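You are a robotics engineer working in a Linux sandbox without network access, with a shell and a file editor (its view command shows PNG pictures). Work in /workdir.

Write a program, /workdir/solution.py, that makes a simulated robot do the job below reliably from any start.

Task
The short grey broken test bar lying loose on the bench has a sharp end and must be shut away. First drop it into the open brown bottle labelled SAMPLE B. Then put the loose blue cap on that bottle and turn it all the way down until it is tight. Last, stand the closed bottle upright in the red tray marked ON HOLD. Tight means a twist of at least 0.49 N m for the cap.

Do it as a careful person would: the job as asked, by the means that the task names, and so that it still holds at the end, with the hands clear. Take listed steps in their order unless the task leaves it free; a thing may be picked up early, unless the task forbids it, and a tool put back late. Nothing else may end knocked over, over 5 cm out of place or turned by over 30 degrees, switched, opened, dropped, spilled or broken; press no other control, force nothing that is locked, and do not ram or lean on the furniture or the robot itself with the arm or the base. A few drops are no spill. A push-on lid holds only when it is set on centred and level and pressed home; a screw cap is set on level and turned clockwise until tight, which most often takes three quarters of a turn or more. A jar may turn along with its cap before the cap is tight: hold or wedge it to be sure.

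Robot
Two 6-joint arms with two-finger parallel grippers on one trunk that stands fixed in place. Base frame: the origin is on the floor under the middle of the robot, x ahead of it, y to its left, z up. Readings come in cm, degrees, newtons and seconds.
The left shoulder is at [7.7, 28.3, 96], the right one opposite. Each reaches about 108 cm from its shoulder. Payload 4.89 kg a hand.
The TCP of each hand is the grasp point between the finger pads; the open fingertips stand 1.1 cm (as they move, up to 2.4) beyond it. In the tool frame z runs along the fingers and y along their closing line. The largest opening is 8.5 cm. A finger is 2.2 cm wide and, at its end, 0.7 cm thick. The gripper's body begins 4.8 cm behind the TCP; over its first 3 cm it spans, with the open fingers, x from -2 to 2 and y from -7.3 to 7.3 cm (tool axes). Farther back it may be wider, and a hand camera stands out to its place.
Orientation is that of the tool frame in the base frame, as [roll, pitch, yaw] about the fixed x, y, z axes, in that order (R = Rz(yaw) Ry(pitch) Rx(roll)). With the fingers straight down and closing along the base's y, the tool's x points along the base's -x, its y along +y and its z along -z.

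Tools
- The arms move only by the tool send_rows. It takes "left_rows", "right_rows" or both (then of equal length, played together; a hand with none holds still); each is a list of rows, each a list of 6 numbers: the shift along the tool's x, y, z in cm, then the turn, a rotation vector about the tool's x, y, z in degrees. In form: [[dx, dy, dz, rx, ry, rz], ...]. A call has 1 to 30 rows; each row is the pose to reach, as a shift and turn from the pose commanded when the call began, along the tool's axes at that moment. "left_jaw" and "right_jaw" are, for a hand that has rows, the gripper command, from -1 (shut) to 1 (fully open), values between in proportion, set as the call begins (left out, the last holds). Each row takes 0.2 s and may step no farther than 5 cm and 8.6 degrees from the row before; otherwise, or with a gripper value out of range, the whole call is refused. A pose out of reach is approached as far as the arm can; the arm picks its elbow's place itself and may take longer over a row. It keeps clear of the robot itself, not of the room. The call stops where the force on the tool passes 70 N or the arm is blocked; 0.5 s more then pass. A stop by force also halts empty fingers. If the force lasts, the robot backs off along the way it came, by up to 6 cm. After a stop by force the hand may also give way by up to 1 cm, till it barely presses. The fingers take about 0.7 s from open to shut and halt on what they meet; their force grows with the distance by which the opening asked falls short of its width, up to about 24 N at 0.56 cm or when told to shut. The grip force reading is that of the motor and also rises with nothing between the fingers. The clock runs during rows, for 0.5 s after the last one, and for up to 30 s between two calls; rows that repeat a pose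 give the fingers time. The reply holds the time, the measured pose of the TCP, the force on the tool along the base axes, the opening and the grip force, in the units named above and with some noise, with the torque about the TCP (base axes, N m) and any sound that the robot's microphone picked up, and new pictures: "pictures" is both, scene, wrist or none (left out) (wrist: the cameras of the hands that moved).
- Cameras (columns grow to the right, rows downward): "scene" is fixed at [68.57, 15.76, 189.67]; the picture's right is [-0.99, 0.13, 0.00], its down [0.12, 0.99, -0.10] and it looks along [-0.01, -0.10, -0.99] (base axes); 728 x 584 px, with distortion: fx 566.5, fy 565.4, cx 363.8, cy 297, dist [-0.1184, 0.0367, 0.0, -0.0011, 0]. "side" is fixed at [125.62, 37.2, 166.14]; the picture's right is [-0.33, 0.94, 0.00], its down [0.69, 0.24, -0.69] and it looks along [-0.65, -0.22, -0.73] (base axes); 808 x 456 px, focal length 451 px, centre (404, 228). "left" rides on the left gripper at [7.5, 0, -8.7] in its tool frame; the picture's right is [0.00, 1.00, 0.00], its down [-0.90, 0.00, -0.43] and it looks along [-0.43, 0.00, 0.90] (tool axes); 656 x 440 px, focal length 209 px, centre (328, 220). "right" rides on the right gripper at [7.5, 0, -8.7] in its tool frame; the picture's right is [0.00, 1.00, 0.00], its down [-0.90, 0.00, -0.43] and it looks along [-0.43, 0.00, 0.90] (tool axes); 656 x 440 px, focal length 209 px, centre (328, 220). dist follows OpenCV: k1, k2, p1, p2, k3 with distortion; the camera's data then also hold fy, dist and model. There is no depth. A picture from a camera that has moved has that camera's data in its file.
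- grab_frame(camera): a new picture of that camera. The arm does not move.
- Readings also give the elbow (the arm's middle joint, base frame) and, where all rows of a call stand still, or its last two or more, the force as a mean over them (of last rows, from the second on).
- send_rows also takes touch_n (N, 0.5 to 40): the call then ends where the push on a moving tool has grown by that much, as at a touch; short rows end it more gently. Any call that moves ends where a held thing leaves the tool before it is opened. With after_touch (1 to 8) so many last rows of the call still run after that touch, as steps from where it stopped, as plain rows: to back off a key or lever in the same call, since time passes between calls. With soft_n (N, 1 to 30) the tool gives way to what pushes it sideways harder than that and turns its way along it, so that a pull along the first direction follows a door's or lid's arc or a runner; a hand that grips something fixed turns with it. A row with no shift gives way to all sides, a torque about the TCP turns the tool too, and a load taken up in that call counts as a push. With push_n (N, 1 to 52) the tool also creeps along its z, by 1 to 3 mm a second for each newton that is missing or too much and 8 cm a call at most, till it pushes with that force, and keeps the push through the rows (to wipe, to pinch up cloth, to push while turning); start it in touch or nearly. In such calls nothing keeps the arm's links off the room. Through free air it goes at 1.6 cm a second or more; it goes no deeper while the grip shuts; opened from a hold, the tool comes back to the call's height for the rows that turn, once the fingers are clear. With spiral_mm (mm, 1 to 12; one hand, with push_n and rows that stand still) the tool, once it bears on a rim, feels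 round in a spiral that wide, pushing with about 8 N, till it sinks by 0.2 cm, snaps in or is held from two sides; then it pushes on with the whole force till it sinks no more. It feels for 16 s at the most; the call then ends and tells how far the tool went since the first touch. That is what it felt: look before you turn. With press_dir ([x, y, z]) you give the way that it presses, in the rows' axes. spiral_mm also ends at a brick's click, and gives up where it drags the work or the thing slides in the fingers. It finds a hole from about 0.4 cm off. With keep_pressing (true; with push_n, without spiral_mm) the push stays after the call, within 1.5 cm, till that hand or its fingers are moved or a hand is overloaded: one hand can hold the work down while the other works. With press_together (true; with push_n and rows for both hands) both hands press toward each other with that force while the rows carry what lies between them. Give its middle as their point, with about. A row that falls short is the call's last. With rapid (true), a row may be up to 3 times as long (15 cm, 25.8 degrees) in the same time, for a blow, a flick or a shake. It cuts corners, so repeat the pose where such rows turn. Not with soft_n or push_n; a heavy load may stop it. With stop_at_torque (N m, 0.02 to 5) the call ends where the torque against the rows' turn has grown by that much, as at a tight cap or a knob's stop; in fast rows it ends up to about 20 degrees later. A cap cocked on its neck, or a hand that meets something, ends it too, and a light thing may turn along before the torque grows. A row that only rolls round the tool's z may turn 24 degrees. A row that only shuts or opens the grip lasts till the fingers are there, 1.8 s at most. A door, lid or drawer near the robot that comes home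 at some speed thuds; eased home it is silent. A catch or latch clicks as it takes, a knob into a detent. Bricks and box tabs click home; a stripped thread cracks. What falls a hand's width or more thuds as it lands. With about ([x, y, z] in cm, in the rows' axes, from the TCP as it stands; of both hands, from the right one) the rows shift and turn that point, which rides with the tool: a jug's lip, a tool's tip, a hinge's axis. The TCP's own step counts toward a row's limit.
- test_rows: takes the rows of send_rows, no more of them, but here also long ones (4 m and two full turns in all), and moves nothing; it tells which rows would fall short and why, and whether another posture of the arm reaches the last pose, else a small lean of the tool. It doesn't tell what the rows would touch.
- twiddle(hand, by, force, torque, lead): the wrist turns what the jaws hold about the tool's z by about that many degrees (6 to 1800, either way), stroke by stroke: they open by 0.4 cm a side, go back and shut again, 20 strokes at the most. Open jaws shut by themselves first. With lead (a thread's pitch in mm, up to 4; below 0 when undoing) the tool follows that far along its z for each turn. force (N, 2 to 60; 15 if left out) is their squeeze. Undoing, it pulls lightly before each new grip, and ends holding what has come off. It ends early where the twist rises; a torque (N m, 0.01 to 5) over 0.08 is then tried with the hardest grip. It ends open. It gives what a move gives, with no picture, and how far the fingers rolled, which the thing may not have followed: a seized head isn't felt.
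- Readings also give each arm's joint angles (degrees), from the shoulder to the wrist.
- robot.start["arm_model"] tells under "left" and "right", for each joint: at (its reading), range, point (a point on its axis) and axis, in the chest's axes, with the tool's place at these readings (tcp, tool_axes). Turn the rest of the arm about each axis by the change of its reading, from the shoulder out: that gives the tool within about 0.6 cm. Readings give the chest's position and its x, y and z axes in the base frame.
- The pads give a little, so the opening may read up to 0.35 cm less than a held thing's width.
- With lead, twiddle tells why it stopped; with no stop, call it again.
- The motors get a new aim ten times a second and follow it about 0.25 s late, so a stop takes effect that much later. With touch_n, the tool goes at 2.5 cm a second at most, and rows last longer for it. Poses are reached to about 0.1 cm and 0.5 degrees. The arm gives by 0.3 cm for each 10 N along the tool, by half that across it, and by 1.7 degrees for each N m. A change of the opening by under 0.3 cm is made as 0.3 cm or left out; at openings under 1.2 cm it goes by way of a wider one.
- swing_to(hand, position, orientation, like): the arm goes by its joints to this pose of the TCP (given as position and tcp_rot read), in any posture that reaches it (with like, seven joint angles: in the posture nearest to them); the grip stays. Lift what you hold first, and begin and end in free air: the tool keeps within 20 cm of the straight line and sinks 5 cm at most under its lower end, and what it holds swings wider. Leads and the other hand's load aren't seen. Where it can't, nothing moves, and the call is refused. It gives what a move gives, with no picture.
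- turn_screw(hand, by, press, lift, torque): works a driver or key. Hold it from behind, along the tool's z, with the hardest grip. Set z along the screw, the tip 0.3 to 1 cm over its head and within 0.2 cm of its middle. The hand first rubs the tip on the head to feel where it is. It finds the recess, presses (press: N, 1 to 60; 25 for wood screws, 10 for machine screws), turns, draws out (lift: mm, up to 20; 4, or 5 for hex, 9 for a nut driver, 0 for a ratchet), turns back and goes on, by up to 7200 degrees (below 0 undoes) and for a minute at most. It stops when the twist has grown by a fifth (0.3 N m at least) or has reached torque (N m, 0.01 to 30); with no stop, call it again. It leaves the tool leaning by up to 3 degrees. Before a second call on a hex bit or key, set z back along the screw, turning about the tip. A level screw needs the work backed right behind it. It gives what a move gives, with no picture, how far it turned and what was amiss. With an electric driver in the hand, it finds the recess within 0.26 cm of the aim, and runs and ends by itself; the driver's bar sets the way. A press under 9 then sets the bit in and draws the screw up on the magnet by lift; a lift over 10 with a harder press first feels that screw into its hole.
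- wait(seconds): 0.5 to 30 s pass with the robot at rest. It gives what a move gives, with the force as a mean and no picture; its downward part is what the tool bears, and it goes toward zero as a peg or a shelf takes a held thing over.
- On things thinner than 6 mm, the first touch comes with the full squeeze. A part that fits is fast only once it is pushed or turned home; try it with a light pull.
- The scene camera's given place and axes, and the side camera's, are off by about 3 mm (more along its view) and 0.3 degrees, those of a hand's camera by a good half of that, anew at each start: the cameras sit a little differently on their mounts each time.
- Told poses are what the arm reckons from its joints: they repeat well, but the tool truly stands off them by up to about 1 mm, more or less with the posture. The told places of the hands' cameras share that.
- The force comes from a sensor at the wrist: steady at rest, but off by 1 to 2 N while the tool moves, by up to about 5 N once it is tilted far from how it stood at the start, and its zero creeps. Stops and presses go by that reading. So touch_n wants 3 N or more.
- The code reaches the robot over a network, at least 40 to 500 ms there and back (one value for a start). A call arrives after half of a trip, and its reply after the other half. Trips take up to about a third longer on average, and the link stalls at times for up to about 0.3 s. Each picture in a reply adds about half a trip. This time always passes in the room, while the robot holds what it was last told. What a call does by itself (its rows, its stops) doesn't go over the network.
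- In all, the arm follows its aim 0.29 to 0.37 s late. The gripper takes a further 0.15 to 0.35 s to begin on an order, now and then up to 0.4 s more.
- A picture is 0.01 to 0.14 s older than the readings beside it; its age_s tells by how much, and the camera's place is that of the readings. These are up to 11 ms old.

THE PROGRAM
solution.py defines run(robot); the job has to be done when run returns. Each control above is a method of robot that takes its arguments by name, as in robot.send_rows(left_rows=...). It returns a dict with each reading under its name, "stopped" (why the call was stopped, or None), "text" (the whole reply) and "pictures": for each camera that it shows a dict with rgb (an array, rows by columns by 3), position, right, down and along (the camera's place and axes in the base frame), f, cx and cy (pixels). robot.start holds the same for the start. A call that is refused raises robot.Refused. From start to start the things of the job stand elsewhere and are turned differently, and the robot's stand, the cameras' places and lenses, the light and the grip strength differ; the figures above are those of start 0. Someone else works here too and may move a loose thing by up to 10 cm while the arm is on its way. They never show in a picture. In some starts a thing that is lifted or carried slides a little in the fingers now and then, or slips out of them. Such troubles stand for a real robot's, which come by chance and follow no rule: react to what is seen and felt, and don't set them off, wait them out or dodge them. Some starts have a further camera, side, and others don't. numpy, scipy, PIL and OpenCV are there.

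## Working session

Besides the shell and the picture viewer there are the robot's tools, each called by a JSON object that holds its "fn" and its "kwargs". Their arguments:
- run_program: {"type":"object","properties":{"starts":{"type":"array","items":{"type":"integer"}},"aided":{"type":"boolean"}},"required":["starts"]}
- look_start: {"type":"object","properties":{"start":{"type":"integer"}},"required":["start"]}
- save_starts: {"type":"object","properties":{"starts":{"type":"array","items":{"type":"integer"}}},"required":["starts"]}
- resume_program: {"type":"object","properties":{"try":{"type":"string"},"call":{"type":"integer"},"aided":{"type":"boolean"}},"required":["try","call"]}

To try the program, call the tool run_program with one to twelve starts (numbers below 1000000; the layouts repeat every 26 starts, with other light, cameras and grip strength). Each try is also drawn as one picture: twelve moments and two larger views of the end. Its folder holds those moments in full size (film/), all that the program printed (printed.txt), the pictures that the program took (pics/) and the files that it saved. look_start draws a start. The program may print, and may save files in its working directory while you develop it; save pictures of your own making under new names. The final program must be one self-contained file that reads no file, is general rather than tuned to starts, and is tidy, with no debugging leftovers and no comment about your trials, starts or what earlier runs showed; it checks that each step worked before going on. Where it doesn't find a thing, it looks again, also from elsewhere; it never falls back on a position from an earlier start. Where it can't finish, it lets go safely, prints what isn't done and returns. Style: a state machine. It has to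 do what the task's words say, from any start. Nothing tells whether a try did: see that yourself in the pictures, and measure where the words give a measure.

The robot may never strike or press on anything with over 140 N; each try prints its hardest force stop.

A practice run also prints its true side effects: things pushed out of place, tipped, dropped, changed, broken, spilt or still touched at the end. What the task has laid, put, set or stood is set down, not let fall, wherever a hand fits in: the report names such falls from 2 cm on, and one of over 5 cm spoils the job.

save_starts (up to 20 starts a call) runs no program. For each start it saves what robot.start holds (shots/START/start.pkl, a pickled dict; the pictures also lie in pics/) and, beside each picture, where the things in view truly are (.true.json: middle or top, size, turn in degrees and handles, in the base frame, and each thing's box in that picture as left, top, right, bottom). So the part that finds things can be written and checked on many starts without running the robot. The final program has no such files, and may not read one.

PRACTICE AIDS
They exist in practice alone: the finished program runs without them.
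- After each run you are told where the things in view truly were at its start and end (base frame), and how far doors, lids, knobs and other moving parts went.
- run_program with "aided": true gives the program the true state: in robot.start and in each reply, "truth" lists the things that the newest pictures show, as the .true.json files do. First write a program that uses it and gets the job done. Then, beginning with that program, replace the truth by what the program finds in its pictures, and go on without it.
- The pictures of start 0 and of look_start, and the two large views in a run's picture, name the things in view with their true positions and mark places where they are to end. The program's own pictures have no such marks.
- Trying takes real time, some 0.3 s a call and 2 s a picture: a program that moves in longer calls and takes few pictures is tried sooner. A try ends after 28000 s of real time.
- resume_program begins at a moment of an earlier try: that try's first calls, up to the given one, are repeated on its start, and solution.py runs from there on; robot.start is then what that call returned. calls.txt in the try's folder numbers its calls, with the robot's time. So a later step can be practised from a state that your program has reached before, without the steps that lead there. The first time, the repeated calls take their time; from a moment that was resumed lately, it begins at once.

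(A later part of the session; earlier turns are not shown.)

```bash
cd /workdir && cat src/c_motion.py
```

```text
# ---------------------------------------------------------------- moving

class Setback(Exception):
    """A step did not work; the message tells what was seen or felt."""


class Grip:
    """A way to take a round thing.

    The tool's z meets the thing's axis at `station`, `depth` beyond the TCP, and makes the angle
    `slant` with the way back along that axis. With `camera` 1 the camera is toward the first end.
    """

    def __init__(self, station, slant, depth, width, opening, stand_off, camera=1):
        self.station, self.slant, self.depth, self.camera = station, slant, depth, camera
        self.width, self.opening, self.stand_off = width, opening, stand_off

    def pose(self, thing, azimuth, back=0.0):
        """The tool's pose on the thing; it comes from above if that lies, else toward the azimuth."""
        inward = -UP if thing.lying_down else heading(azimuth)
        inward = unit(inward - (inward @ thing.axis) * thing.axis)
        z = sin(self.slant) * inward - cos(self.slant) * thing.axis
        x = -self.camera * (cos(self.slant) * inward + sin(self.slant) * thing.axis)
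        return thing.at(self.station) - (self.depth + back) * z, np.c_[x, np.cross(z, x), z]


def bar_grip(station, slant, camera):
    lean = abs(slant - 90)
    height = 0.2 + fingertip(1.5) * cos(lean) + 1.1 * sin(lean)
    return Grip(station, slant, (height - BAR[0][1]) / cos(lean), 1.55, 3.6, 6.0, camera)


def cap_grip(slant, camera=1):
    lean = min(slant, 180 - slant)
    depth = (0.35 + fingertip(4.6) * cos(lean) + 1.1 * sin(lean) - CAP_HEIGHT / 2) / cos(lean)
    return Grip(CAP_HEIGHT / 2, slant, depth, 4.65, 6.4, 5.0, camera)


def bottle_grip(station, slant):
    return Grip(station, slant, 0.5, 6.95, 8.5, 9.0)


WOUND = 325          # clockwise turn that is left in a wrist that is wound back
DROP_GRIPS = [bar_grip(1.8, slant, -1) for slant in (105, 115)]
BAR_GRIPS = [bar_grip(4.0, slant, camera) for slant in (90, 70, 110, 55, 125) for camera in (-1, 1)]
SCREW_GRIP = cap_grip(0)
CAP_GRIPS = [cap_grip(slant, camera) for slant in (0, 25, 45, 135) for camera in (1, -1)]
HOLD_GRIPS = [bottle_grip(5.6, 65), bottle_grip(5.2, 62)]
BOTTLE_GRIPS = [bottle_grip(7.0, 55), bottle_grip(7.3, 65), bottle_grip(7.0, 45)]


def line(start, end, step=3.0):
    """Poses along a straight way, without the first."""
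    twist = Rotation.from_matrix(start[1].T @ end[1]).as_rotvec(degrees=True)
    count = int(np.ceil(max(np.linalg.norm(end[0] - start[0]) / step, np.linalg.norm(twist) / 6.5, 1)))
    return [(start[0] + (end[0] - start[0]) * t, start[1] @ turn(twist, t)) for t in np.arange(1, count + 1) / count]


def shifted(pose, offset):
    return pose[0] + offset, pose[1]


def placing(load, target, axes):
    """The tool pose, turned as little as may be from these axes, that brings its load to the target."""
    axes = Rotation.from_rotvec(np.cross(axes @ load.axis, target.axis)).as_matrix() @ axes
    return target.middle - axes @ load.middle, axes


class Hand:
    """One arm with its gripper: its readings, what it holds and its basic moves."""

    def __init__(self, rig, name):
        self.rig, self.name = rig, name
        self.arm = Arm(rig.readings["arm_model"][name], np.array(rig.readings["chest position"]))
        self.rest = (self.arm.base + [34.0, 0.0, 19.0], tool_axes(0))
        self.grip = None                     # how the fingers are closed on something
        self.load = None                     # what they have lifted, in the tool frame
        self.camera_error = np.zeros(3)      # in the tool frame

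    def reading(self, name):
        return np.array(self.rig.readings[f"{self.name}_{name}"], float)

    @property
    def pose(self):
        return self.reading("position"), Rotation.from_euler("xyz", self.reading("tcp_rot"), degrees=True).as_matrix()

    @property
    def joints(self):
        return np.delete(self.reading("joint angles"), 2)

    @property
    def opening(self):
        return float(self.reading("gripper_width"))

    @property
    def other(self):
        return self.rig.right if self is self.rig.left else self.rig.left

    def spheres(self, pose=None, opening=None):
        """The gripper and the arm as spheres, now or at a pose; None if that is out of reach."""
        joints = self.joints if pose is None else self.arm.joints(*pose)
        if joints is None:
            return None
        gripper = gripper_spheres(round(opening or self.opening, 1))
        return np.vstack([placed(gripper, *(pose or self.pose)), self.arm.link_spheres(joints)])

    @property
    def roll_left(self):
        """How far the wrist can still turn clockwise."""
        return Arm.HIGH[5] + self.arm.side * self.joints[5]

    def downward(self, position, roll_left):
        """The pose with the fingers straight down and that much clockwise turn left; None if out of reach."""
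        joints = self.arm.joints(position, tool_axes(azimuth_of(position - self.arm.base)))
        if joints is None:
            return None
        joints[5] = self.arm.side * (roll_left - Arm.HIGH[5])
        return position, self.arm.axes(joints)

    def send(self, rows, opening=None, **options):
        """Play rows; return why the call stopped, or None."""
        if opening is not None:
            options[f"{self.name}_jaw"] = float(np.clip(opening / 4.25 - 1, -1, 1))
        options[f"{self.name}_rows"] = [[float(v) for v in row] for row in rows]
        stopped = self.rig.call("send_rows", **options)["stopped"]
        if self.grip and opening is None and (self.opening < self.grip.width - 0.6 or "left the tool" in (stopped or "")):
            self.grip = self.load = None
            raise Setback(f"the {self.name} hand lost what it held")
        return stopped

    def follow(self, poses, opening=None, **options):
        """Run through the poses, in as many calls as it takes."""
        poses = list(poses) + [poses[-1]]
        while poses:
            position, axes = self.pose
            rows = []
            while poses and len(rows) < 30 and (not rows or np.linalg.norm(rows[-1][3:]) < 110):
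                to, to_axes = poses.pop(0)
                rows.append(np.r_[axes.T @ (to - position), Rotation.from_matrix(axes.T @ to_axes).as_rotvec(degrees=True)])
            stopped = self.send(rows, opening, **options)
            if stopped:
                return stopped
        return None

    def go(self, poses, opening=None):
        """Run through poses in free air and make sure of the arrival."""
        stopped = self.follow(poses, opening)
        if stopped or np.linalg.norm(self.pose[0] - poses[-1][0]) > 1.5:
            raise Setback(f"the {self.name} arm did not get through: {stopped}")

    def move(self, pose, opening=None):
        self.go(line(self.pose, pose), opening)
        if np.linalg.norm(self.pose[0] - pose[0]) > 0.12:
            self.go(line(self.pose, pose))

    def feel(self, pose, force=4.0):
        """Creep straight toward a pose; True if something is touched on the way."""
        return bool(self.follow(line(self.pose, pose, 0.4), touch_n=force))

    def set_fingers(self, opening):
        self.send([np.zeros(6)] * 5, opening)

    def close_on(self, grip):
        self.set_fingers(0.0)
        if abs(self.opening - grip.width) > 0.45:
            width = self.opening
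            self.set_fingers(grip.opening)
            raise Setback(f"the {self.name} fingers closed to {width:.1f} cm instead of {grip.width:.1f}")
        self.grip = grip

    def let_go(self):
        """Open the fingers and draw them off along their own length."""
        grip, self.grip, self.load = self.grip, None, None
        self.set_fingers(grip.opening)
        self.draw_back(grip.stand_off)

    def draw_back(self, distance):
        self.go(line(self.pose, shifted(self.pose, -distance * self.pose[1][:, 2]), 2.0))


class Rig:
    """The robot with its newest readings."""

    def __init__(self, robot):
        self.robot = robot
        self.readings = dict(robot.start)
        self.fixed_cameras = [name for name in ("scene", "side") if name in robot.start["pictures"]]
        self.left, self.right = self.hands = Hand(self, "left"), Hand(self, "right")

    def call(self, control, **arguments):
        try:
            reply = getattr(self.robot, control)(**arguments)
        except self.robot.Refused as refusal:
            raise Setback(f"a call was refused: {refusal}") from None
        self.readings.update(reply)
        return reply

    def view(self, camera):
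        view = View(self.call("grab_frame", camera=camera)["pictures"][camera])
        for hand in self.hands:
            if hand.name == camera:
                view.position = view.position - hand.pose[1] @ hand.camera_error
        view.hide(np.vstack([hand.spheres() for hand in self.hands]))
        return view


class Room:
    """What is known to stand on the bench, and the ways through it."""

    LEAST = 1.2          # the narrowest gap that a hand is sent through
    AMPLE = 3.0

    def __init__(self):
        self.bench = self.tray = None
        self.things = {}

    def gap(self, spheres, skip=None):
        """The distance from the spheres to the nearest thing on the bench."""
        solids = [self.bench, self.tray] + [thing for kind, thing in self.things.items() if kind != skip]
        return min([(solid.distance(spheres[:, :3]) - spheres[:, 3]).min() for solid in solids if solid] or [np.inf])

    def clearance(self, hand, pose, opening=None, load=None, skip=None, others=None, floor=0.0):
        """The narrowest gap round a hand at a pose; below 0 where it cannot be there."""
        spheres = hand.spheres(pose, opening)
        if spheres is None:
            return -np.inf
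        if load is not None:
            spheres = np.vstack([spheres, placed(load.spheres(), *pose)])
        if (spheres[:, 2] - spheres[:, 3]).min() < BENCH + floor - 0.1:
            return -np.inf
        others = hand.other.spheres() if others is None else others
        to_other = (cdist(spheres[:, :3], others[:, :3]) - spheres[:, 3:] - others[:, 3]).min()
        return min(self.gap(spheres, skip), to_other + 0.5)

    def way(self, hand, goal, opening=None):
        """Poses that lead up, across and down to the goal, clear of everything."""
        start, first, last = hand.pose, hand.joints, hand.arm.joints(*goal)
        if last is None:
            raise Setback(f"the {hand.name} hand cannot reach that far")
        width = max(hand.opening, opening or 0.0)
        if hand.load is None:
            margin, heights = 2.5, BENCH + np.array([23.0, 30.0, 17.0, 38.0, 11.0])
        else:
            grounded = start[0][2] - hand.load.moved(*start).lowest + BENCH
            margin, heights = 1.3, np.maximum(grounded + np.array([1.0, 4.5, 8, 12, 17, 22, 28]), goal[0][2])

        def clearance(pose, floor=0.0):
            return self.clearance(hand, pose, width, hand.load, floor=floor)

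        leave, arrive = (min(margin, max(clearance(end), -1.0) - 0.2) for end in (start, goal))
        turns = Rotation.from_matrix([hand.arm.axes(q) for q in np.linspace(first, last, 25)])
        swing = 24 * np.degrees((turns[:-1].inv() * turns[1:]).magnitude().max())
        for height in heights:
            a, b = (np.r_[end[0][:2], max(end[0][2], height)] for end in (start, goal))
            count = int(np.ceil(max(swing / 6.5, np.linalg.norm(b - a) / 3.5, 1)))
            across = [(a + (b - a) * t, hand.arm.axes(first + (last - first) * t)) for t in np.arange(1, count + 1) / count]
            up, down = line(start, (a, start[1])), line((b, goal[1]), goal)
            if (all(clearance(pose, 0.7) >= min(margin, max(leave, arrive) + 0.2) for pose in across)
                    and all(clearance(pose, -1.0) >= leave for pose in up)
                    and all(clearance(pose) >= arrive for pose in down)):
                return up + across + down
        raise Setback(f"there is no clear way for the {hand.name} hand")

    def travel(self, hand, goal, opening=None):
        hand.go(self.way(hand, goal, opening), opening)

    def approach(self, hand, grip, thing, skip=None, others=None, lift=0.0):
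        """The best azimuth from which the hand can use the grip on the thing, with its merit; or None."""
        straight = azimuth_of(thing.middle - hand.arm.base)
        if thing.lying_down:
            options = [(0.0, straight)]
        elif grip.slant == 0:
            poses = [(left, hand.downward(grip.pose(thing, 0)[0], left)) for left in range(WOUND, 0, -30)]
            options = [(0.003 * (WOUND - left), azimuth_of(-pose[1][:, 0])) for left, pose in poses if pose]
        else:
            options = [(0.012 * abs(swing), straight + swing) for swing in range(-75, 76, 15)]
        best = None
        for cost, azimuth in sorted(options, key=lambda option: option[0]):
            if best and best[0] >= self.AMPLE - cost:
                break
            poses = [grip.pose(thing, azimuth, back) for back in (0.0, grip.stand_off / 2, grip.stand_off)]
            gap = self.AMPLE
            for pose in poses + [shifted(poses[0], UP * lift)]:
                if gap >= self.LEAST:
                    gap = min(gap, self.clearance(hand, pose, grip.opening, skip=skip or thing.kind, others=others))
            if gap >= self.LEAST and (best is None or gap - cost > best[0]):
                best = gap - cost, azimuth
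        return best

    def free_places(self, kind, near, room):
        """Bare places with that much room to the other things, the nearest first."""
        places = Plan.XY[::12, ::12].reshape(-1, 2)
        places = places[(Plan.read(self.bench.to_marks, places) > 4.0) & (Plan.read(self.bench.to_edge, places) > 8.0)]
        places = places[np.argsort(np.linalg.norm(places - near[:2], axis=1))]
        return [(x, y) for x, y in places[:150] if self.gap(np.array([[x, y, BENCH + 1.0, 0.0]]), kind) > room]
```

```bash
cd /workdir && cat src/d_job.py
```

```text
# ---------------------------------------------------------------- planning

BAR_DEPTH = 6.0          # how far the bar is put into the bottle before it is let go
CAP_SEAT = 12.0          # height of the cap's rim over the bottle's foot before it is turned
WORK_PLACE = np.array([72.0, 0.0])

Taking = collections.namedtuple("Taking", "hand grip azimuth")


def bar_over(bottle, depth):
    """The bar, tip down, that far inside the bottle's mouth."""
    return Round(BAR, bottle.at(MOUTH + BAR_LENGTH - depth), -UP)


def cap_over(bottle, height):
    return Round(CAP, bottle.at(height), UP)


def best(options):
    """Of (merit, plan) pairs in order of preference, the first good plan, else the best one, else None."""
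    fallback = (-np.inf, None)
    for merit, plan in options:
        if merit > 1.7:
            return plan
        fallback = max(fallback, (merit, plan), key=lambda pair: pair[0])
    return fallback[1]


class Planner:
    """Chooses hands, grips and places. A method gives None where there is no way."""

    def __init__(self, rig, room):
        self.rig, self.room = rig, room

    def hands_for(self, thing):
        return sorted(self.rig.hands, key=lambda hand: apart(hand.arm.base, thing.middle))

    def insertion(self, hand, grip):
        bottle = self.room.things["bottle"]
        return self.room.approach(hand, grip, bar_over(bottle, BAR_DEPTH), skip="bottle", lift=BAR_DEPTH + 3)

    def bar_taking(self):
        bar = self.room.things["bar"]

        def options():
            for grip, hand in itertools.product(DROP_GRIPS, self.hands_for(bar)):
                pick = self.room.approach(hand, grip, bar, lift=10)
                if pick and self.insertion(hand, grip):
                    yield pick[0], Taking(hand, grip, pick[1])

        return best(options())

    def sweep(self, capper):
        """All the room that a hand needs to put the cap on and turn it."""
        seated = cap_over(self.room.things["bottle"], CAP_SEAT)
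        poses = [capper.downward(SCREW_GRIP.pose(seated, 0, back)[0], left)
                 for back in (-0.5, 5.0) for left in range(WOUND, 0, -40)]
        return None if None in poses else np.vstack([capper.spheres(pose, SCREW_GRIP.opening) for pose in poses])

    def capping(self):
        """How one hand holds the bottle and the other takes the cap, if that is still loose."""
        bottle, cap = self.room.things["bottle"], self.room.things.get("cap")

        def options():
            for capper in self.hands_for(cap or bottle):
                holder, needed = capper.other, self.sweep(capper)
                pick = self.room.approach(capper, SCREW_GRIP, cap, lift=15) if cap else (np.inf, None)
                if needed is None or pick is None:
                    continue
                if cap:
                    needed = np.vstack([needed, capper.spheres(SCREW_GRIP.pose(cap, pick[1]), SCREW_GRIP.opening)])
                for grip in HOLD_GRIPS:
                    hold = self.room.approach(holder, grip, bottle, others=needed)
                    if hold:
                        yield min(pick[0], hold[0]), (Taking(holder, grip, hold[1]), Taking(capper, SCREW_GRIP, pick[1]))

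        return best(options())

    def transfer(self, thing, grips, targets, lift):
        """How to take a thing so that it can be brought to the first of the targets that allows it."""
        picks = [(hand, grip, self.room.approach(hand, grip, thing, lift=lift))
                 for grip in grips for hand in self.hands_for(thing)]

        def options():
            for target in targets:
                for hand, grip, pick in picks:
                    put = pick and self.room.approach(hand, grip, target, lift=lift)
                    if put:
                        yield min(pick[0], put[0]), (Taking(hand, grip, pick[1]), target)

        return best(options())

    def tray_places(self):
        """The closed bottle in the tray: in its middle, or nearer if the reach is short."""
        tray = self.room.tray
        places = [tray.middle + distance * unit((hand.arm.base - tray.middle) * [1, 1, 0])
                  for distance in (0.0, 1.0, 2.0) for hand in self.hands_for(tray)]
        return [Round.standing(CAPPED, x, y, Tray.FLOOR) for x, y, _ in places[1:]]

    def bench_places(self, thing, near, lying):
        places = self.room.free_places(thing.kind, near, 11.0)[:40:2]
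        if lying:
            return [Round.lying(thing.profile, x, y, 0.0) for x, y in places]
        return [Round.standing(thing.profile, x, y) for x, y in places]

    def better_places(self, kind, suits):
        """Places on the bench where, with the thing there, suits() holds."""
        things = self.room.things
        thing = things[kind]
        lying = kind == "bar" or thing.axis[2] < -0.7
        for target in self.bench_places(thing, WORK_PLACE, lying):
            things[kind] = target
            good = suits()
            things[kind] = thing
            if good:
                yield target


# ---------------------------------------------------------------- the job

class State(enum.Enum):
    SURVEY = enum.auto()
    CHOOSE = enum.auto()
    TAKE_BAR = enum.auto()
    DROP_BAR = enum.auto()
    INSPECT_BOTTLE = enum.auto()
    HOLD_BOTTLE = enum.auto()
    TAKE_CAP = enum.auto()
    SET_CAP = enum.auto()
    TIGHTEN = enum.auto()
    TAKE_BOTTLE = enum.auto()
    STORE_BOTTLE = enum.auto()
    REARRANGE = enum.auto()
    PUT_DOWN = enum.auto()
    RECOVER = enum.auto()
    GIVE_UP = enum.auto()
    DONE = enum.auto()


class Job:
    """The state machine: each state is the method of its name and returns the next state."""

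    MOST_SETBACKS = 12

    def __init__(self, robot):
        self.rig, self.room = Rig(robot), Room()
        self.planner = Planner(self.rig, self.room)
        self.things = self.room.things
        self.plan = None
        self.load_offset = np.zeros(3)
        self.bar_in = self.cap_on = self.tight = self.stored = False
        self.setbacks = 0

    def run(self):
        state = State.SURVEY
        while state is not State.DONE:
            print(state.name)
            try:
                state = getattr(self, state.name.lower())()
            except Setback as setback:
                print(f"Setback: {setback}.")
                self.setbacks += 1
                state = State.RECOVER if self.setbacks < self.MOST_SETBACKS else State.GIVE_UP

    # -- looking

    def views(self):
        """Pictures of the bench from one place after another."""
        for camera in self.rig.fixed_cameras:
            yield self.rig.view(camera)

    def survey(self):
        for hand in sorted(self.rig.hands, key=lambda hand: -hand.pose[0][2]):
            if not hand.grip and apart(hand.pose[0], hand.rest[0]) > 1:
                self.room.travel(hand, hand.rest, 8.5)
        held = [hand.load.kind for hand in self.rig.hands if hand.load]
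        finders = {"bottle": functools.partial(find_bottle, profile=CAPPED if self.cap_on else BOTTLE)}
        if not self.cap_on:
            finders["cap"] = find_cap
        if not self.bar_in:
            finders["bar"] = find_bar
        missing = [kind for kind in finders if kind not in held]
        found, tray = {}, None
        for view in self.views():
            plan = Plan(view)
            first = tray is None
            tray = tray or find_tray(plan)
            if tray is None:
                continue
            self.room.tray = tray
            if first and not held:
                self.room.bench = Bench(plan, tray)
            for kind in missing:
                found[kind] = found.get(kind) or finders[kind](plan, self.room.bench)
            if first and not held:
                self.room.bench.discount(plan, [tray] + [thing for thing in found.values() if thing])
            if all(found.values()):
                self.things.clear()
                self.things.update(found)
                return State.CHOOSE
        raise Setback("I do not find the " + " or the ".join(kind for kind in missing if not found.get(kind)))

    def sight(self, hand, kind):
        """Measure a thing with the hand's camera."""
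        view = self.rig.view(hand.name)
        if hand.load:
            view.hide(placed(hand.load.spheres(), *hand.pose))
        thing = refit(view, self.things[kind])
        if thing is None:
            raise Setback(f"the {kind} is not where it was")
        self.things[kind] = thing
        return thing

    def check_load(self, hand):
        """See how the held thing sits in the fingers now."""
        view = self.rig.view(hand.name)
        seen = fit_load(view, hand.load, *hand.pose)
        self.note_load(hand, seen)

    def note_load(self, hand, seen):
        pass

    # -- deciding

    def choose(self):
        for hand in self.rig.hands:
            if hand.load:
                self.plan = Taking(hand, hand.grip, None)
                if hand.load.kind == "bar" and hand.grip in DROP_GRIPS and self.things["bottle"].upright:
                    return State.DROP_BAR if self.planner.insertion(hand, hand.grip) else State.PUT_DOWN
                return State.STORE_BOTTLE if self.tight else State.PUT_DOWN
        bottle = self.things["bottle"]
        if self.tight:
            self.stored = bottle.upright and self.room.tray.inset(bottle.base) > bottle.radius - 0.6
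            if self.stored:
                print("The bar is shut in the bottle, the cap is tight and the bottle stands in the red tray.")
                return State.DONE
            self.plan = self.planner.transfer(bottle, BOTTLE_GRIPS, self.planner.tray_places(), 4.5)
            if self.plan:
                return State.TAKE_BOTTLE
            return self.make_room([("bottle", lambda: True)])
        if not bottle.upright:
            return self.make_room([("bottle", lambda: True)])
        if not self.bar_in:
            self.plan = self.planner.bar_taking()
            if self.plan:
                return State.TAKE_BAR
            return self.make_room([("bottle", lambda: self.planner.bar_taking() and self.planner.capping()),
                                   ("bottle", self.planner.bar_taking), ("bar", lambda: True)])
        if "cap" in self.things and not self.things["cap"].upright:
            return self.make_room([("cap", lambda: True), ("bottle", lambda: True)])
        self.plan = self.planner.capping()
        if self.plan:
            return State.INSPECT_BOTTLE
        return self.make_room([("bottle", self.planner.capping), ("cap", self.planner.capping), ("bottle", lambda: True)])

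    def make_room(self, remedies):
        """Plan the first of the remedies that can be done: to bring a thing to a place that suits."""
        grips = {"bottle": BOTTLE_GRIPS + HOLD_GRIPS, "cap": CAP_GRIPS, "bar": BAR_GRIPS}
        for kind, suits in remedies:
            if kind in self.things:
                places = itertools.islice(self.planner.better_places(kind, suits), 4)
                self.plan = self.planner.transfer(self.things[kind], grips[kind], places, 4.5)
                if self.plan:
                    return State.REARRANGE
        raise Setback("no hand can get at the things as they lie")

    # -- handling

    def take(self, taking, kind, known=None):
        """Come at a thing, look at it from near by and close the fingers on it."""
        hand, grip, azimuth = taking
        self.room.travel(hand, grip.pose(self.things[kind], azimuth, grip.stand_off), grip.opening)
        thing = self.sight(hand, kind)
        if known and apart(thing.middle, known.middle) < 1.0:
            thing = self.things[kind] = known
        hand.move(grip.pose(thing, azimuth, grip.stand_off - 1.5))
        goal = grip.pose(thing, azimuth)
        if hand.feel(goal):
            if np.linalg.norm(hand.pose[0] - goal[0]) > 0.6:
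                hand.draw_back(3.0)
                raise Setback(f"the fingers met something on the way to the {kind}")
            hand.draw_back(0.2)
        hand.close_on(grip)
        position, axes = hand.pose
        self.things[kind] = thing.moved(axes[:, 1] * ((position - thing.at(grip.station)) @ axes[:, 1]), np.eye(3))

    def lift(self, hand, kind):
        hand.load = self.things.pop(kind).seen_from(*hand.pose)
        self.check_load(hand)
        hand.go(line(hand.pose, shifted(hand.pose, UP), 1.0))

    def hover(self, hand, target, height):
        """Bring the load over its place; return the pose in which it would stand there."""
        put = self.room.approach(hand, hand.grip, target, lift=height)
        if put is None:
            raise Setback(f"the {target.kind} cannot be brought to its place")
        pose = placing(hand.load, target, hand.grip.pose(target, put[1])[1])
        self.room.travel(hand, shifted(pose, UP * height))
        return pose

    def set_down(self, hand, pose):
        """Lower the load till it is borne, and let go."""
        if not hand.feel(shifted(pose, -1.5 * UP)):
            raise Setback(f"nothing bears the {hand.load.kind}")
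        if hand.pose[0][2] > pose[0][2] + 2.0:
            raise Setback(f"the {hand.load.kind} met something on the way down")
        self.things[hand.load.kind] = hand.load.moved(*hand.pose)
        hand.let_go()

    def rearrange(self):
        taking, target = self.plan
        self.take(taking, target.kind)
        self.lift(taking.hand, target.kind)
        self.set_down(taking.hand, self.hover(taking.hand, target, 2.0))
        return State.SURVEY

    def put_down(self):
        hand = self.plan.hand
        thing = hand.load.moved(*hand.pose)
        for lying in (thing.kind == "bar", thing.kind != "bar"):
            for target in self.planner.bench_places(thing, thing.middle, lying):
                if self.room.approach(hand, hand.grip, target, lift=2.0):
                    self.set_down(hand, self.hover(hand, target, 2.0))
                    return State.SURVEY
        raise Setback(f"there is no place to put the {thing.kind} down")

    # -- the bar

    def take_bar(self):
        self.take(self.plan, "bar")
        self.lift(self.plan.hand, "bar")
        return State.DROP_BAR

    def drop_bar(self):
        hand, grip, _ = self.plan
        axes = grip.pose(bar_over(self.things["bottle"], 0), self.planner.insertion(hand, grip)[1])[1]

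        def pose(depth):
            return placing(hand.load, bar_over(self.things["bottle"], depth), axes)

        self.room.travel(hand, shifted(pose(-2.0), -6.0 * axes[:, 2] * [1, 1, 0]))
        self.sight(hand, "bottle")
        self.check_load(hand)
        hand.move(pose(-1.5))
        self.rig.view(hand.name)
        if hand.feel(pose(BAR_DEPTH), 3.5):
            depth = BAR_DEPTH + pose(BAR_DEPTH)[0][2] - hand.pose[0][2]
            if depth < 4.5:
                hand.move(shifted(hand.pose, UP * (depth + 2.0)))
                raise Setback("the bar met the bottle")
        self.sight(hand, "bottle")
        hand.let_go()
        self.bar_in = True
        return State.SURVEY

    # -- the cap

    def inspect_bottle(self):
        """Look at the bottle from above with the hand turned both ways, which cancels its camera's error."""
        hand = self.plan[1].hand
        hand.camera_error = np.zeros(3)
        over = self.things["bottle"].at(MOUTH + 5.5)
        places = []
        for roll_left in (WOUND - 225, WOUND - 45):
            pose = hand.downward(over, roll_left)
            if places:
                hand.go([hand.downward(over, left) for left in np.linspace(roll_left - 180, roll_left, 30)])
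            else:
                self.room.travel(hand, pose, 8.5)
            places.append(self.sight(hand, "bottle").base)
        if apart(*places) > 1.5:
            raise Setback("the two looks at the bottle disagree")
        middle = (places[0] + places[1]) / 2
        hand.camera_error = hand.pose[1].T @ (places[1] - middle)
        self.things["bottle"] = Round(self.things["bottle"].profile, middle, UP)
        return State.HOLD_BOTTLE

    def hold_bottle(self):
        holding, taking = self.plan
        self.room.travel(taking.hand, taking.hand.rest)
        self.take(holding, "bottle", known=self.things["bottle"])
        return State.TIGHTEN if self.cap_on else State.TAKE_CAP

    def take_cap(self):
        self.take(self.plan[1], "cap")
        self.lift(self.plan[1].hand, "cap")
        return State.SET_CAP

    def set_cap(self):
        hand, bottle = self.plan[1].hand, self.things["bottle"]
        axes = hand.downward(bottle.at(MOUTH + 3), WOUND)[1]

        def pose(height):
            return placing(hand.load, cap_over(bottle, height), axes)

        def rim_height():
            return hand.load.moved(*hand.pose).base[2] - bottle.base[2]

        self.room.travel(hand, pose(MOUTH + 2.0))
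        self.check_load(hand)
        for offset in [np.zeros(3)] + [0.6 * heading(a) for a in range(0, 360, 60)]:
            hand.move(shifted(pose(MOUTH + 0.8), offset))
            touched = hand.feel(shifted(pose(CAP_SEAT - 0.8), offset), 5.0)
            print("  set: touched", touched, round(rim_height(), 2))
            if touched and rim_height() > CAP_SEAT + 0.6:
                hand.send([np.zeros(6)] * 3, push_n=8, spiral_mm=8)
                print("  spiral", round(rim_height(), 2), hand.pose[0] - pose(0)[0])
            if touched and abs(rim_height() - CAP_SEAT) < 0.6:
                hand.load, self.cap_on = None, True
                self.things["bottle"] = Round(CAPPED, bottle.base, UP)
                return State.TIGHTEN
            hand.move(shifted(hand.pose, UP * (MOUTH + 0.8 - rim_height())))
        raise Setback("the cap does not go over the neck")

    def tighten(self):
        hand = self.plan[1].hand
        self.rig.call("wait", seconds=0.5)
        zero = hand.reading("moment")[2]
        turned = firm = twist = 0.0
        while twist < 0.75 and firm < 40:
            if turned > 1100:
                raise Setback("the cap does not get tight")
            step = 24.0 if twist < 0.15 else 8.0
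            if hand.roll_left < step + 3:
                place = hand.pose[0]
                grip, hand.grip = hand.grip, None
                hand.set_fingers(grip.width + 1.2)
                back = WOUND - hand.roll_left
                hand.send([[0, 0, 0, 0, 0, -angle] for angle in np.linspace(0, back, 17)[1:]])
                hand.move((place, hand.pose[1]))
                hand.close_on(grip)
            hand.send([[0, 0, 0, 0, 0, step * k / 4] for k in range(1, 5)], push_n=8, stop_at_torque=0.6)
            twist = hand.reading("moment")[2] - zero
            turned += step
            firm += step * (twist > 0.55)
            if twist > 0.15 or turned % 120 == 0: print("  turn", turned, round(twist, 2), hand.pose[0], hand.reading("contact_force"), hand.opening)
        self.tight = True
        hand.let_go()
        hand.other.let_go()
        return State.SURVEY

    # -- the tray

    def take_bottle(self):
        self.plan = self.plan[0]
        self.take(self.plan, "bottle")
        self.lift(self.plan.hand, "bottle")
        return State.STORE_BOTTLE

    def store_bottle(self):
        hand = self.plan.hand
        for target in self.planner.tray_places():
            if self.room.approach(hand, hand.grip, target, lift=4.2):
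                pose = self.hover(hand, target, 4.2)
                self.rig.view(hand.name)
                self.rig.view("scene")
                self.set_down(hand, pose)
                return State.SURVEY
        return State.PUT_DOWN

    # -- when something went wrong

    def recover(self):
        for hand in sorted(self.rig.hands, key=lambda hand: -hand.pose[0][2]):
            if hand.grip and not hand.load:
                hand.let_go()
        return State.SURVEY

    def give_up(self):
        print("Not done.")
        return State.DONE


def run(robot):
    Job(robot).run()
```

```bash
cd /workdir && cat dev/tail.py dev/exp.py dev/t_plan.py dev/t_scene.py dev/cam.py mont.py; cat dev/arm.py | head -c 600; ls runs; ls runs/010_start4
```

```text
# ================= development logging (never in the final program)
import pickle, sys, traceback
np.set_printoptions(precision=2, suppress=True, linewidth=200)
NAMES = {'pulled bar half': 'bar', 'lab bottle': 'bottle', 'cap': 'cap', 'red hold tray': 'tray'}
LOG = []
import builtins
LINES = []
def print(*a):
    line = ' '.join(str(x) for x in a); LINES.append(line)
    if line.startswith(('Setback', 'Not done', '!')): builtins.print(len(LOG), line[:150])
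class Dev(Job):
    def __init__(self, robot):
        super().__init__(robot)
        self.true = {}
        call = self.rig.call
        def logged(control, **a):
            rep = call(control, **a)
            fr = sys._getframe(1); names = []
            while fr and len(names) < 8:
                names.append(fr.f_code.co_name); fr = fr.f_back
            for t in rep.get('truth') or []:
                if t['name'] in NAMES: self.true[NAMES[t['name']]] = t
            LOG.append(dict(n=len(LOG), control=control, who=names, args={k: v for k, v in a.items() if 'rows' not in k}, readings={k: v for k, v in self.rig.readings.items() if k not in ('pictures', 'arm_model', 'truth')},
                            pictures={k: {**v, 'rgb': cv2.imencode('.png', v['rgb'])[1]} for k, v in (rep.get('pictures') or {}).items()}, truth=rep.get('truth'),
                            things={k: (t.profile, t.base, t.axis) for k, t in self.things.items()}, loads={h.name: (h.load.profile, h.load.base, h.load.axis) for h in self.rig.hands if h.load},
                            tray=self.room.tray and (*self.room.tray.middle[:2], self.room.tray.azimuth)))
            extra = [l for l in rep['text'].split('\n') if l and not l.startswith(('left', 'right', 'chest', 'clock'))] if control != 'grab_frame' else []
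            extra = [l for l in extra if 'changed by as much' not in l]
            if extra: print('   @', len(LOG), self.rig.readings['clock'], [l[:110] for l in extra])
            return rep
        self.rig.call = logged
    def err(self, kind, thing):
        t = self.true.get(kind)
        return None if t is None else thing.middle - np.array(t['centre'])
    def sight(self, hand, kind):
        old = self.things[kind]
        try:
            thing = super().sight(hand, kind)
        except Setback:
            print('   sight FAILED', len(LOG), hand.name, kind, 'old err', self.err(kind, old)); raise
        print('   sight', len(LOG), hand.name, kind, 'err', self.err(kind, thing), 'was', self.err(kind, old))
        return thing
    def survey(self):
        state = super().survey()
        print('   t', self.rig.readings['clock'], 'n', len(LOG), {k: (t.middle.round(1).tolist(), t.axis.round(1).tolist()) for k, t in self.things.items()}, 'tray', self.room.tray.middle[:2])
        return state
    def choose(self):
        state = super().choose()
        def d(p):
            if isinstance(p, Taking): return (p.hand.name, p.grip.slant, p.grip.station, p.azimuth and round(p.azimuth))
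            if isinstance(p, Round): return p.middle.round(1).tolist()
            return [d(x) for x in p] if p else None
        print('   plan', d(self.plan))
        return state
    def note_load(self, hand, seen):
        t = self.true.get(hand.load.kind)
        print('   load', len(LOG), hand.load.kind, 'belief err', self.err(hand.load.kind, hand.load.moved(*hand.pose)), 'tilt', t and t['tilt'],
              'seen-belief', seen and (seen.middle - hand.load.middle, round(float(np.degrees(np.cross(hand.load.axis, seen.axis)[1])), 1)))
def run(robot):
    try:
        Dev(robot).run()
    finally:
        pickle.dump(LOG, open('log.pkl', 'wb')); open('dev.txt', 'w').write('\n'.join(LINES) + '\n')
def run(robot):
    import pickle
    robot.start['arm_model']=ARM
    robot.start['pictures']={'scene':0}
    rig=Rig(robot); h=rig.left
    def tr(tag):
        rep=rig.call('grab_frame',camera='scene')
        for t in rep['truth']:
            if t['name']=='pulled bar half':
                p,R=h.pose
                print(tag,rig.readings['clock'],'tool',(R.T@(np.array(t['centre'])-p)).round(2),'tilt',t['tilt'],'lean',round(np.degrees(np.arccos(-R[2,2])),1),h.opening,h.reading('gripper_force'))
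    tr('start')
    h.go(line(h.pose,shifted(h.pose,UP),1.0)); tr('1cm')
    rig.call('wait',seconds=5); tr('wait')
    h.go(line(h.pose,shifted(h.pose,UP*8),3.0)); tr('9cm')
    rig.call('wait',seconds=5); tr('wait')
    h.go(line(h.pose,shifted(h.pose,UP*12),3.0)); tr('21cm')
    h.go(line(h.pose,(h.pose[0],tool_axes(-90,15,180)@turn(UP,-80)))); tr('roll')
    h.go(line(h.pose,(h.pose[0],tool_axes(-20,75,0)))); tr('lean')
    rig.call('wait',seconds=5); tr('wait')
import sys; sys.path.insert(0,'.')
import pickle, time
exec(''.join(open(f'src/{f}.py').read() for f in ('a_geometry','b_vision','c_motion','d_job')))
from dev.stats import truth
np.set_printoptions(precision=1, suppress=True)
def d(p):
    if isinstance(p, Taking): return (p.hand.name, p.grip.slant, p.grip.station, p.azimuth and round(p.azimuth))
    if isinstance(p, Round): return p.middle.round(1).tolist()
    return [d(x) for x in p] if p else None
class Fake:
    class Refused(Exception): pass
    def __init__(s,st): s.start=st
    def grab_frame(s,camera): return {'pictures':{camera:s.start['pictures'][camera]}}
def job(s):
    J=Job(Fake(pickle.load(open(f'shots/{s}/start.pkl','rb'))))
    J.room.travel=lambda *a:None
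    J.survey()
    for h in J.rig.hands:
        J.rig.readings[h.name+'_position']=h.rest[0]; J.rig.readings[h.name+'_tcp_rot']=[180,0,180]; J.rig.readings[h.name+'_joint angles']=np.insert(h.arm.joints(*h.rest),2,0)
    return J
if __name__=='__main__':
  for s in range(int(sys.argv[1]),int(sys.argv[2])):
    J=job(s); out=f"{s} bot {J.things['bottle'].base[:2]} bar {J.things['bar'].middle[:2]} tray {J.room.tray.middle[:2]}"; t0=time.time()
    for _ in range(8):
        try: st=J.choose()
        except Setback as e: out+=' FAIL '+str(e); break
        out+=f' | {st.name[:9]} {d(J.plan)}'.replace("'",'')
        if st is State.REARRANGE: J.things[J.plan[1].kind]=J.plan[1]
        elif st is State.TAKE_BAR: J.bar_in=True; del J.things['bar']
        elif st is State.INSPECT_BOTTLE: J.tight=J.cap_on=True; del J.things['cap']; J.things['bottle']=Round(CAPPED,J.things['bottle'].base,UP)
        else: break
    print(out,f'{time.time()-t0:.1f}s')
import sys; sys.path.insert(0,'.')
import pickle, time
exec(open('src/a_geometry.py').read()+open('src/b_vision.py').read())
from dev.stats import truth
from mont import mont
cam=sys.argv[1]; rng=range(int(sys.argv[2]),int(sys.argv[3])); ims=[]
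for s in rng:
    d=pickle.load(open(f'shots/{s}/start.pkl','rb')); T=truth(s)
    if cam not in d['pictures']: continue
    sp=[]
    for h in ['left','right']:
        A=Arm(d['arm_model'][h],np.array(d['chest position'])); p=np.array(d[h+'_position']); R=Rotation.from_euler('xyz',d[h+'_tcp_rot'],degrees=True).as_matrix()
        q=A.joints(p,R); e=np.abs(q-np.delete(d[h+'_joint angles'],2)).max(); assert e<1.2 and np.abs(A.axes(q)-R).max()<1e-6,(e,q)
        sp+=[placed(gripper_spheres(8.5),p,R),A.link_spheres(q)]
    t0=time.time()
    v=View(d['pictures'][cam],np.vstack(sp)); pl=Plan(v)
    tray=find_tray(pl)
    if tray is None: print(s,'NO TRAY'); continue
    B=Bench(pl,tray); cap=find_cap(pl,B); bot=find_bottle(pl,B,BOTTLE); bar=find_bar(pl,B)
    tb=np.array(T['pulled bar half']['centre']); out=f'{s} {time.time()-t0:.1f}s'
    im=v.picture['rgb'][...,::-1].copy(); im[v.free<1]//=2
    for n,th,c,cue in [('tray',tray,T['red hold tray']['centre'],'red'),('cap',cap,tb+[2,-27,0],'blue'),('bot',bot,T['lab bottle']['centre'],'dark'),('bar',bar,tb,'grey')]:
        if th is None: out+=f' | {n} NONE'; continue
        e=th.middle[:2]-np.array(c)[:2]
        out+=f' | {n} {e[0]:+.1f} {e[1]:+.1f} s{v.support(th,cue)[0]:.2f}'
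        out+= f" a{(th.azimuth-T['red hold tray']['yaw']+90)%180-90:.0f}" if n=='tray' else (' up' if th.upright else f' a{azimuth_of(th.axis):.0f}')
        for u in v.outline(th.pieces())[0]: cv2.circle(im,tuple(np.round(u).astype(int)),0,(0,255,255),-1)
    print(out,DEBUG[-1],'edge',Plan.XY[300,:,0][B.to_edge[300]>0].min())
    top=np.dstack([pl.layer(im[...,k],0) for k in range(3)]).astype(np.uint8); top[B.to_edge==0]//=3; top[B.coloured]=(255,0,255); top[(~B.bare)&(B.to_edge>0)&~B.coloured,1]=255
    ims.append(top[::-1])
mont(ims[:20],'v/a.png',10,0.5)
import numpy as np, cv2, pickle
def project(c,P):
    d=np.asarray(P,float)-c['position']
    z=d@c['along']; x=d@c['right']/z; y=d@c['down']/z
    if c.get('dist') is not None:
        k1,k2,p1,p2,k3=c['dist']; r2=x*x+y*y; g=1+k1*r2+k2*r2**2+k3*r2**3
        x,y=x*g+2*p1*x*y+p2*(r2+2*x*x), y*g+p1*(r2+2*y*y)+2*p2*x*y
    return np.stack([c['cx']+c['f']*x,c['cy']+c.get('fy',c['f'])*y],-1)
def rect(c,o,u,v,ur,vr,s=20,grid=True,off=0.5):
    us=np.arange(ur[0],ur[1],1/s); vs=np.arange(vr[1],vr[0],-1/s)
    P=np.array(o,float)+us[None,:,None]*np.array(u,float)+vs[:,None,None]*np.array(v,float)
    m=(project(c,P)-off).astype(np.float32)
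    im=cv2.remap(c['rgb'][...,::-1].copy(),m[...,0],m[...,1],cv2.INTER_CUBIC)
    im=(255*(im/255.)**0.7).astype(np.uint8)
    if grid:
        for a in range(int(np.ceil(ur[0])),int(ur[1])+1):
            for b in range(int(np.ceil(vr[0])),int(vr[1])+1):
                cv2.circle(im,(int(round((a-ur[0])*s)),int(round((vr[1]-b)*s))),2 if a%5==0 and b%5==0 else 1,(0,0,255) if a%5==0 or b%5==0 else (0,255,0),-1)
    return im
def load(p): return pickle.load(open(p+'/log.pkl','rb'))
import sys, cv2, numpy as np
def mont(files, out, cols=3, scale=1.0, labels=None):
    ims=[cv2.imread(f) if isinstance(f,str) else f for f in files]
    h=max(i.shape[0] for i in ims); w=max(i.shape[1] for i in ims)
    rows=(len(ims)+cols-1)//cols
    M=np.zeros((rows*h,cols*w,3),np.uint8)
    for k,i in enumerate(ims):
        i=i.copy()
        if labels: cv2.putText(i,str(labels[k]),(5,22),0,0.7,(0,255,255),2)
        M[k//cols*h:k//cols*h+i.shape[0],k%cols*w:k%cols*w+i.shape[1]]=i
    if scale!=1: M=cv2.resize(M,None,fx=scale,fy=scale,interpolation=cv2.INTER_AREA if scale<1 else cv2.INTER_CUBIC)
    cv2.imwrite(out,M)

ARM={'left': {'at': [7.11, -2.28, 0.0, 85.85, 83.49, 90.01, 7.11], 'range': [[-170.0, 170.0], [-95.0, 112.0], [0.0, 0.0], [2.0, 164.0], [-66.0, 273.0], [-170.0, 170.0], [-175.0, 175.0]], 'point': [[6.0, 42.0, 0.0], [4.29, 28.31, 0.0], [4.29, 28.31, 0.0], [4.24, 41.51, 42.47], [42.89, 36.69, 46.86], [41.32, 24.09, 46.86], [51.23, 22.85, 36.84]], 'axis': [[0.0, 0.0, -1.0], [0.1239, 0.9923, 0.0], [0.0, 0.0, 0.0], [0.1239, 0.9923, 0.0], [-0.1239, -0.9923, 0.0], [0.9923, -0.1239, -0.0014], [0.0014, -0.0004, 1.0]], 'slides': [0.0, 0.0, 0.0, 0.0, 0.0, 0.0, 0.0], 'tcp': [51.21, 22.86, 22.64], 'tool_a003_start0
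004_start0
005_start0
006_start0
007_start0
008_start0
009_start0
009_start3
010_start1
010_start10
010_start11
010_start12
010_start13
010_start2
010_start4
010_start5
010_start6
010_start7
010_start8
010_start9
011_start4
calls.txt
dev.txt
film
film.png
log.pkl
pics
printed.txt
solution.py
```

View /workdir/start0/pics/000_scene.png

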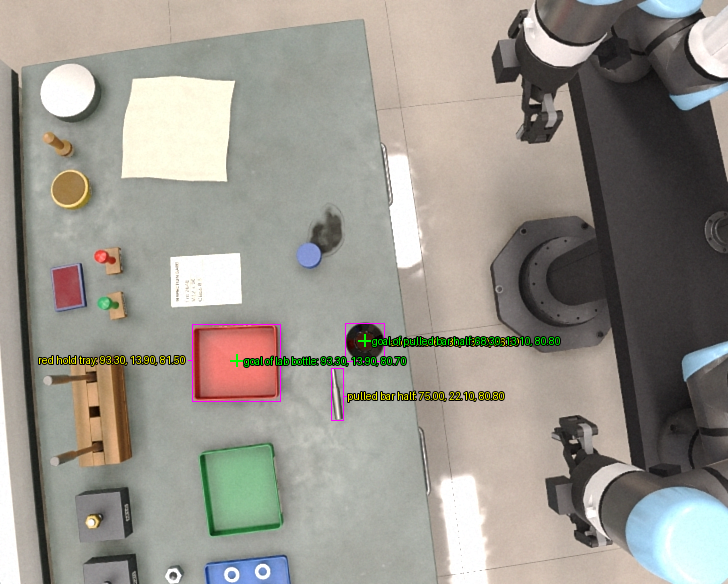

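```bash
cd /workdir && head -60 runs/010_start4/dev.txt; cat runs/011_start4/printed.txt | head -40; echo; cat runs/010_start1/dev.txt
```

```text
SURVEY
   t 6.0 n 3 {'bottle': ([64.5, 5.9, 86.8], [0.0, 0.0, 1.0]), 'cap': ([77.2, -10.0, 81.3], [0.0, 0.0, 1.0]), 'bar': ([75.3, 17.0, 80.8], [-0.0, -1.0, 0.0])} tray [95.57 10.64]
CHOOSE
   plan ('left', 105, 1.8, -20)
TAKE_BAR
   sight 5 left bar err [-0.08  0.22 -0.05] was [ 0.32  0.04 -0.05]
   load 9 bar belief err [-0.08  0.12 -0.05] tilt 90 seen-belief (array([0.4 , 0.14, 2.5 ]), -12.8)
DROP_BAR
   sight 13 left bottle err [0.01 0.12 0.  ] was [0.33 0.11 0.  ]
   load 14 bar belief err [-0.55  0.32  0.1 ] tilt 173 seen-belief (array([-0.25,  0.18,  0.65]), 1.9)
Setback: the bar met the bottle.
RECOVER
SURVEY
   t 37.3 n 19 {'bottle': ([64.3, 5.9, 86.8], [0.0, 0.0, 1.0]), 'cap': ([77.2, -10.0, 81.3], [0.0, 0.0, 1.0])} tray [95.58 10.65]
CHOOSE
   plan ('left', 105, 1.8, None)
DROP_BAR
   sight 21 left bottle err [0.19 0.01 0.  ] was [0.14 0.05 0.  ]
   load 22 bar belief err [-0.57  0.28  0.06] tilt 173 seen-belief (array([-0.2 ,  0.18,  0.68]), -1.1)
Setback: the bar met the bottle.
RECOVER
SURVEY
   t 45.3 n 27 {'bottle': ([64.4, 5.8, 86.8], [0.0, 0.0, 1.0]), 'cap': ([77.2, -10.0, 81.3], [0.0, 0.0, 1.0])} tray [95.58 10.63]
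CHOOSE
   plan ('left', 105, 1.8, None)
DROP_BAR
   sight 29 left bottle err [ 0.23 -0.02  0.  ] was [0.16 0.03 0.  ]
   load 30 bar belief err [-0.6   0.26  0.09] tilt 173 seen-belief (array([-0.04,  0.22,  0.75]), -7.3)
Setback: the bar met the bottle.
RECOVER
SURVEY
   t 53.3 n 35 {'bottle': ([64.4, 5.8, 86.8], [0.0, 0.0, 1.0]), 'cap': ([77.2, -10.0, 81.3], [0.0, 0.0, 1.0])} tray [95.59 10.64]
CHOOSE
   plan ('left', 105, 1.8, None)
DROP_BAR
   sight 37 left bottle err [0.11 0.08 0.  ] was [0.21 0.03 0.  ]
   load 38 bar belief err [-0.54  0.34  0.02] tilt 173 seen-belief (array([-0.02,  0.21,  0.69]), -5.4)
Setback: the bar met the bottle.
RECOVER
SURVEY
   t 61.4 n 43 {'bottle': ([64.3, 5.8, 86.8], [0.0, 0.0, 1.0]), 'cap': ([77.1, -10.0, 81.3], [0.0, 0.0, 1.0])} tray [95.59 10.62]
CHOOSE
   plan ('left', 105, 1.8, None)
DROP_BAR
   sight 45 left bottle err [0.18 0.   0.  ] was [0.13 0.03 0.  ]
   load 46 bar belief err [-0.55  0.27  0.06] tilt 173 seen-belief (array([-0.06,  0.2 ,  0.67]), -2.7)
Setback: the bar met the bottle.
RECOVER
SURVEY
   t 69.4 n 51 {'bottle': ([64.3, 5.8, 86.8], [0.0, 0.0, 1.0]), 'cap': ([77.2, -10.0, 81.3], [0.0, 0.0, 1.0])} tray [95.59 10.65]
CHOOSE
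   plan ('left', 105, 1.8, None)
DROP_BAR
   sight 53 left bottle err [0.15 0.06 0.  ] was [0.11 0.03 0.  ]
   load 54 bar belief err [-0.51  0.28  0.1 ] tilt 173 seen-belief (array([0.12, 0.2 , 0.63]), -12.2)
Setback: the bar met the bottle.
RECOVER
SURVEY
   t 77.5 n 59 {'bottle': ([64.3, 5.8, 86.8], [0.0, 0.0, 1.0]), 'cap': ([77.2, -10.0, 81.3], [0.0, 0.0, 1.0])} tray [95.59 10.65]
CHOOSE
start 22.1 tool [ 3.24 -0.09  3.  ] tilt 90 lean 14.8 1.55 42.9
1cm 23.6 tool [ 3.14 -0.01  3.38] tilt 94 lean 14.7 1.55 42.4
wait 29.7 tool [ 3.15 -0.01  3.37] tilt 94 lean 14.7 1.55 42.8
9cm 31.8 tool [ 3.17 -0.04  3.31] tilt 94 lean 15.1 1.55 42.8
wait 37.8 tool [ 3.17 -0.03  3.29] tilt 94 lean 15.1 1.55 43.1
21cm 39.9 tool [ 3.16 -0.02  3.35] tilt 94 lean 15.1 1.55 42.9
roll 43.8 tool [ 3.13 -0.    3.49] tilt 108 lean 15.1 1.55 42.5
Traceback (most recent call last):
  File "solution.py", line 1456, in run
    h.go(line(h.pose,(h.pose[0],tool_axes(-20,75,0)))); tr('lean')
    ~~~~^^^^^^^^^^^^^^^^^^^^^^^^^^^^^^^^^^^^^^^^^^^^^^
  File "solution.py", line 809, in go
    stopped = self.follow(poses, opening)
  File "solution.py", line 802, in follow
    stopped = self.send(rows, opening, **options)
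  File "solution.py", line 787, in send
    stopped = self.rig.call("send_rows", **options)["stopped"]
              ~~~~~~~~~~~~~^^^^^^^^^^^^^^^^^^^^^^^^
  File "solution.py", line 856, in call
    raise Setback(f"a call was refused: {refusal}") from None
<run_path>.Setback: a call was refused: row 1 steps farther than a row can; nothing moved

SURVEY
   t 5.7 n 3 {'bottle': ([67.2, 25.7, 86.8], [0.0, 0.0, 1.0]), 'cap': ([77.4, -5.5, 81.3], [0.0, 0.0, 1.0]), 'bar': ([75.5, 21.6, 80.8], [-0.0, -1.0, 0.0])} tray [104.74  13.6 ]
CHOOSE
   plan [('left', 55, 7.0, -15), [70.0, 6.0, 86.8]]
REARRANGE
   sight 5 left bottle err [0.43 0.06 0.  ] was [ 0.48 -0.17  0.  ]
   load 9 bottle belief err [ 0.32 -0.09 -0.  ] tilt 0 seen-belief (array([-0.01,  0.16, -0.26]), 1.2)
SURVEY
   t 35.2 n 16 {'bottle': ([70.1, 5.8, 86.8], [0.0, 0.0, 1.0]), 'cap': ([77.4, -5.5, 81.3], [0.0, 0.0, 1.0]), 'bar': ([75.5, 21.6, 80.8], [-0.0, -1.0, 0.0])} tray [104.75  13.6 ]
CHOOSE
   plan ('left', 105, 1.8, -16)
TAKE_BAR
   sight 18 left bar err [-0.42  0.2  -0.05] was [ 0.5  -0.43 -0.05]
   load 22 bar belief err [-0.03  0.1  -0.05] tilt 90 seen-belief (array([-0.65,  0.44,  1.88]), -8.4)
DROP_BAR
   sight 26 left bottle err [0.03 0.25 0.  ] was [ 0.38 -0.36  0.  ]
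   load 27 bar belief err [ 0.04 -0.01  0.13] tilt 180 seen-belief (array([ 0.8 ,  0.23, -0.09]), -5.6)
   sight 31 left bottle err [0.08 0.26 0.  ] was [0.03 0.25 0.  ]
SURVEY
   t 74.8 n 35 {'bottle': ([70.1, 5.8, 86.8], [0.0, 0.0, 1.0]), 'cap': ([77.4, -5.5, 81.3], [0.0, 0.0, 1.0])} tray [104.73  13.61]
CHOOSE
   plan [('left', 65, 5.6, -29), ('right', 0, 1.3, 173)]
INSPECT_BOTTLE
   sight 37 right bottle err [-0.15  0.22  0.  ] was [ 0.38 -0.36  0.  ]
   sight 40 right bottle err [0.21 0.1  0.  ] was [-0.15  0.22  0.  ]
HOLD_BOTTLE
   sight 44 left bottle err [ 0.6  -0.03  0.  ] was [0.03 0.16 0.  ]
TAKE_CAP
   sight 50 right cap err [0.01 0.08 0.  ] was [ 0.36 -0.53  0.  ]
   load 54 cap belief err [ 0.01 -0.01 -0.  ] tilt 0 seen-belief (array([ 0.05, -0.12, -0.08]), 3.0)
SET_CAP
   load 57 cap belief err [ 0.02 -0.    0.01] tilt 0 seen-belief (array([ 0.22, -0.19, -0.13]), -3.1)
  set: touched True 12.05
TIGHTEN
  turn 120.0 0.05 [69.76  6.4  94.43] [ 0.5 -1.1  8. ] 4.67
  turn 240.0 0.05 [69.78  6.44 94.3 ] [-0.1 -1.6  7.5] 4.67
  turn 360.0 0.06 [69.78  6.44 94.18] [-1.5 -1.1  8.5] 4.67
  turn 408.0 0.22 [69.82  6.46 94.14] [-0.1 -1.2  7.9] 4.67
  turn 416.0 0.47 [69.82  6.44 94.14] [-0.9 -1.6  6.5] 4.67
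  turn 424.0 0.7 [69.82  6.43 94.13] [ 0.4 -2.   8.3] 4.67
  turn 432.0 0.92 [69.8   6.44 94.08] [ 0.8 -1.   7. ] 4.67
SURVEY
   t 191.7 n 91 {'bottle': ([70.2, 6.0, 87.1], [0.0, 0.0, 1.0])} tray [104.74  13.6 ]
CHOOSE
   plan [('left', 55, 7.0, -29), [104.7, 13.6, 87.4]]
TAKE_BOTTLE
   sight 93 left bottle err [0.41 0.07 0.3 ] was [ 0.39 -0.37  0.3 ]
   load 97 bottle belief err [ 0.21 -0.23  0.3 ] tilt 0 seen-belief (array([-0.05,  0.23, -0.37]), 1.1)
STORE_BOTTLE
SURVEY
   t 223.4 n 106 {'bottle': ([105.1, 13.3, 87.1], [0.0, 0.0, 1.0])} tray [104.75  13.6 ]
CHOOSE
The bar is shut in the bottle, the cap is tight and the bottle stands in the red tray.
   plan ('left', 55, 7.0, -29)
```

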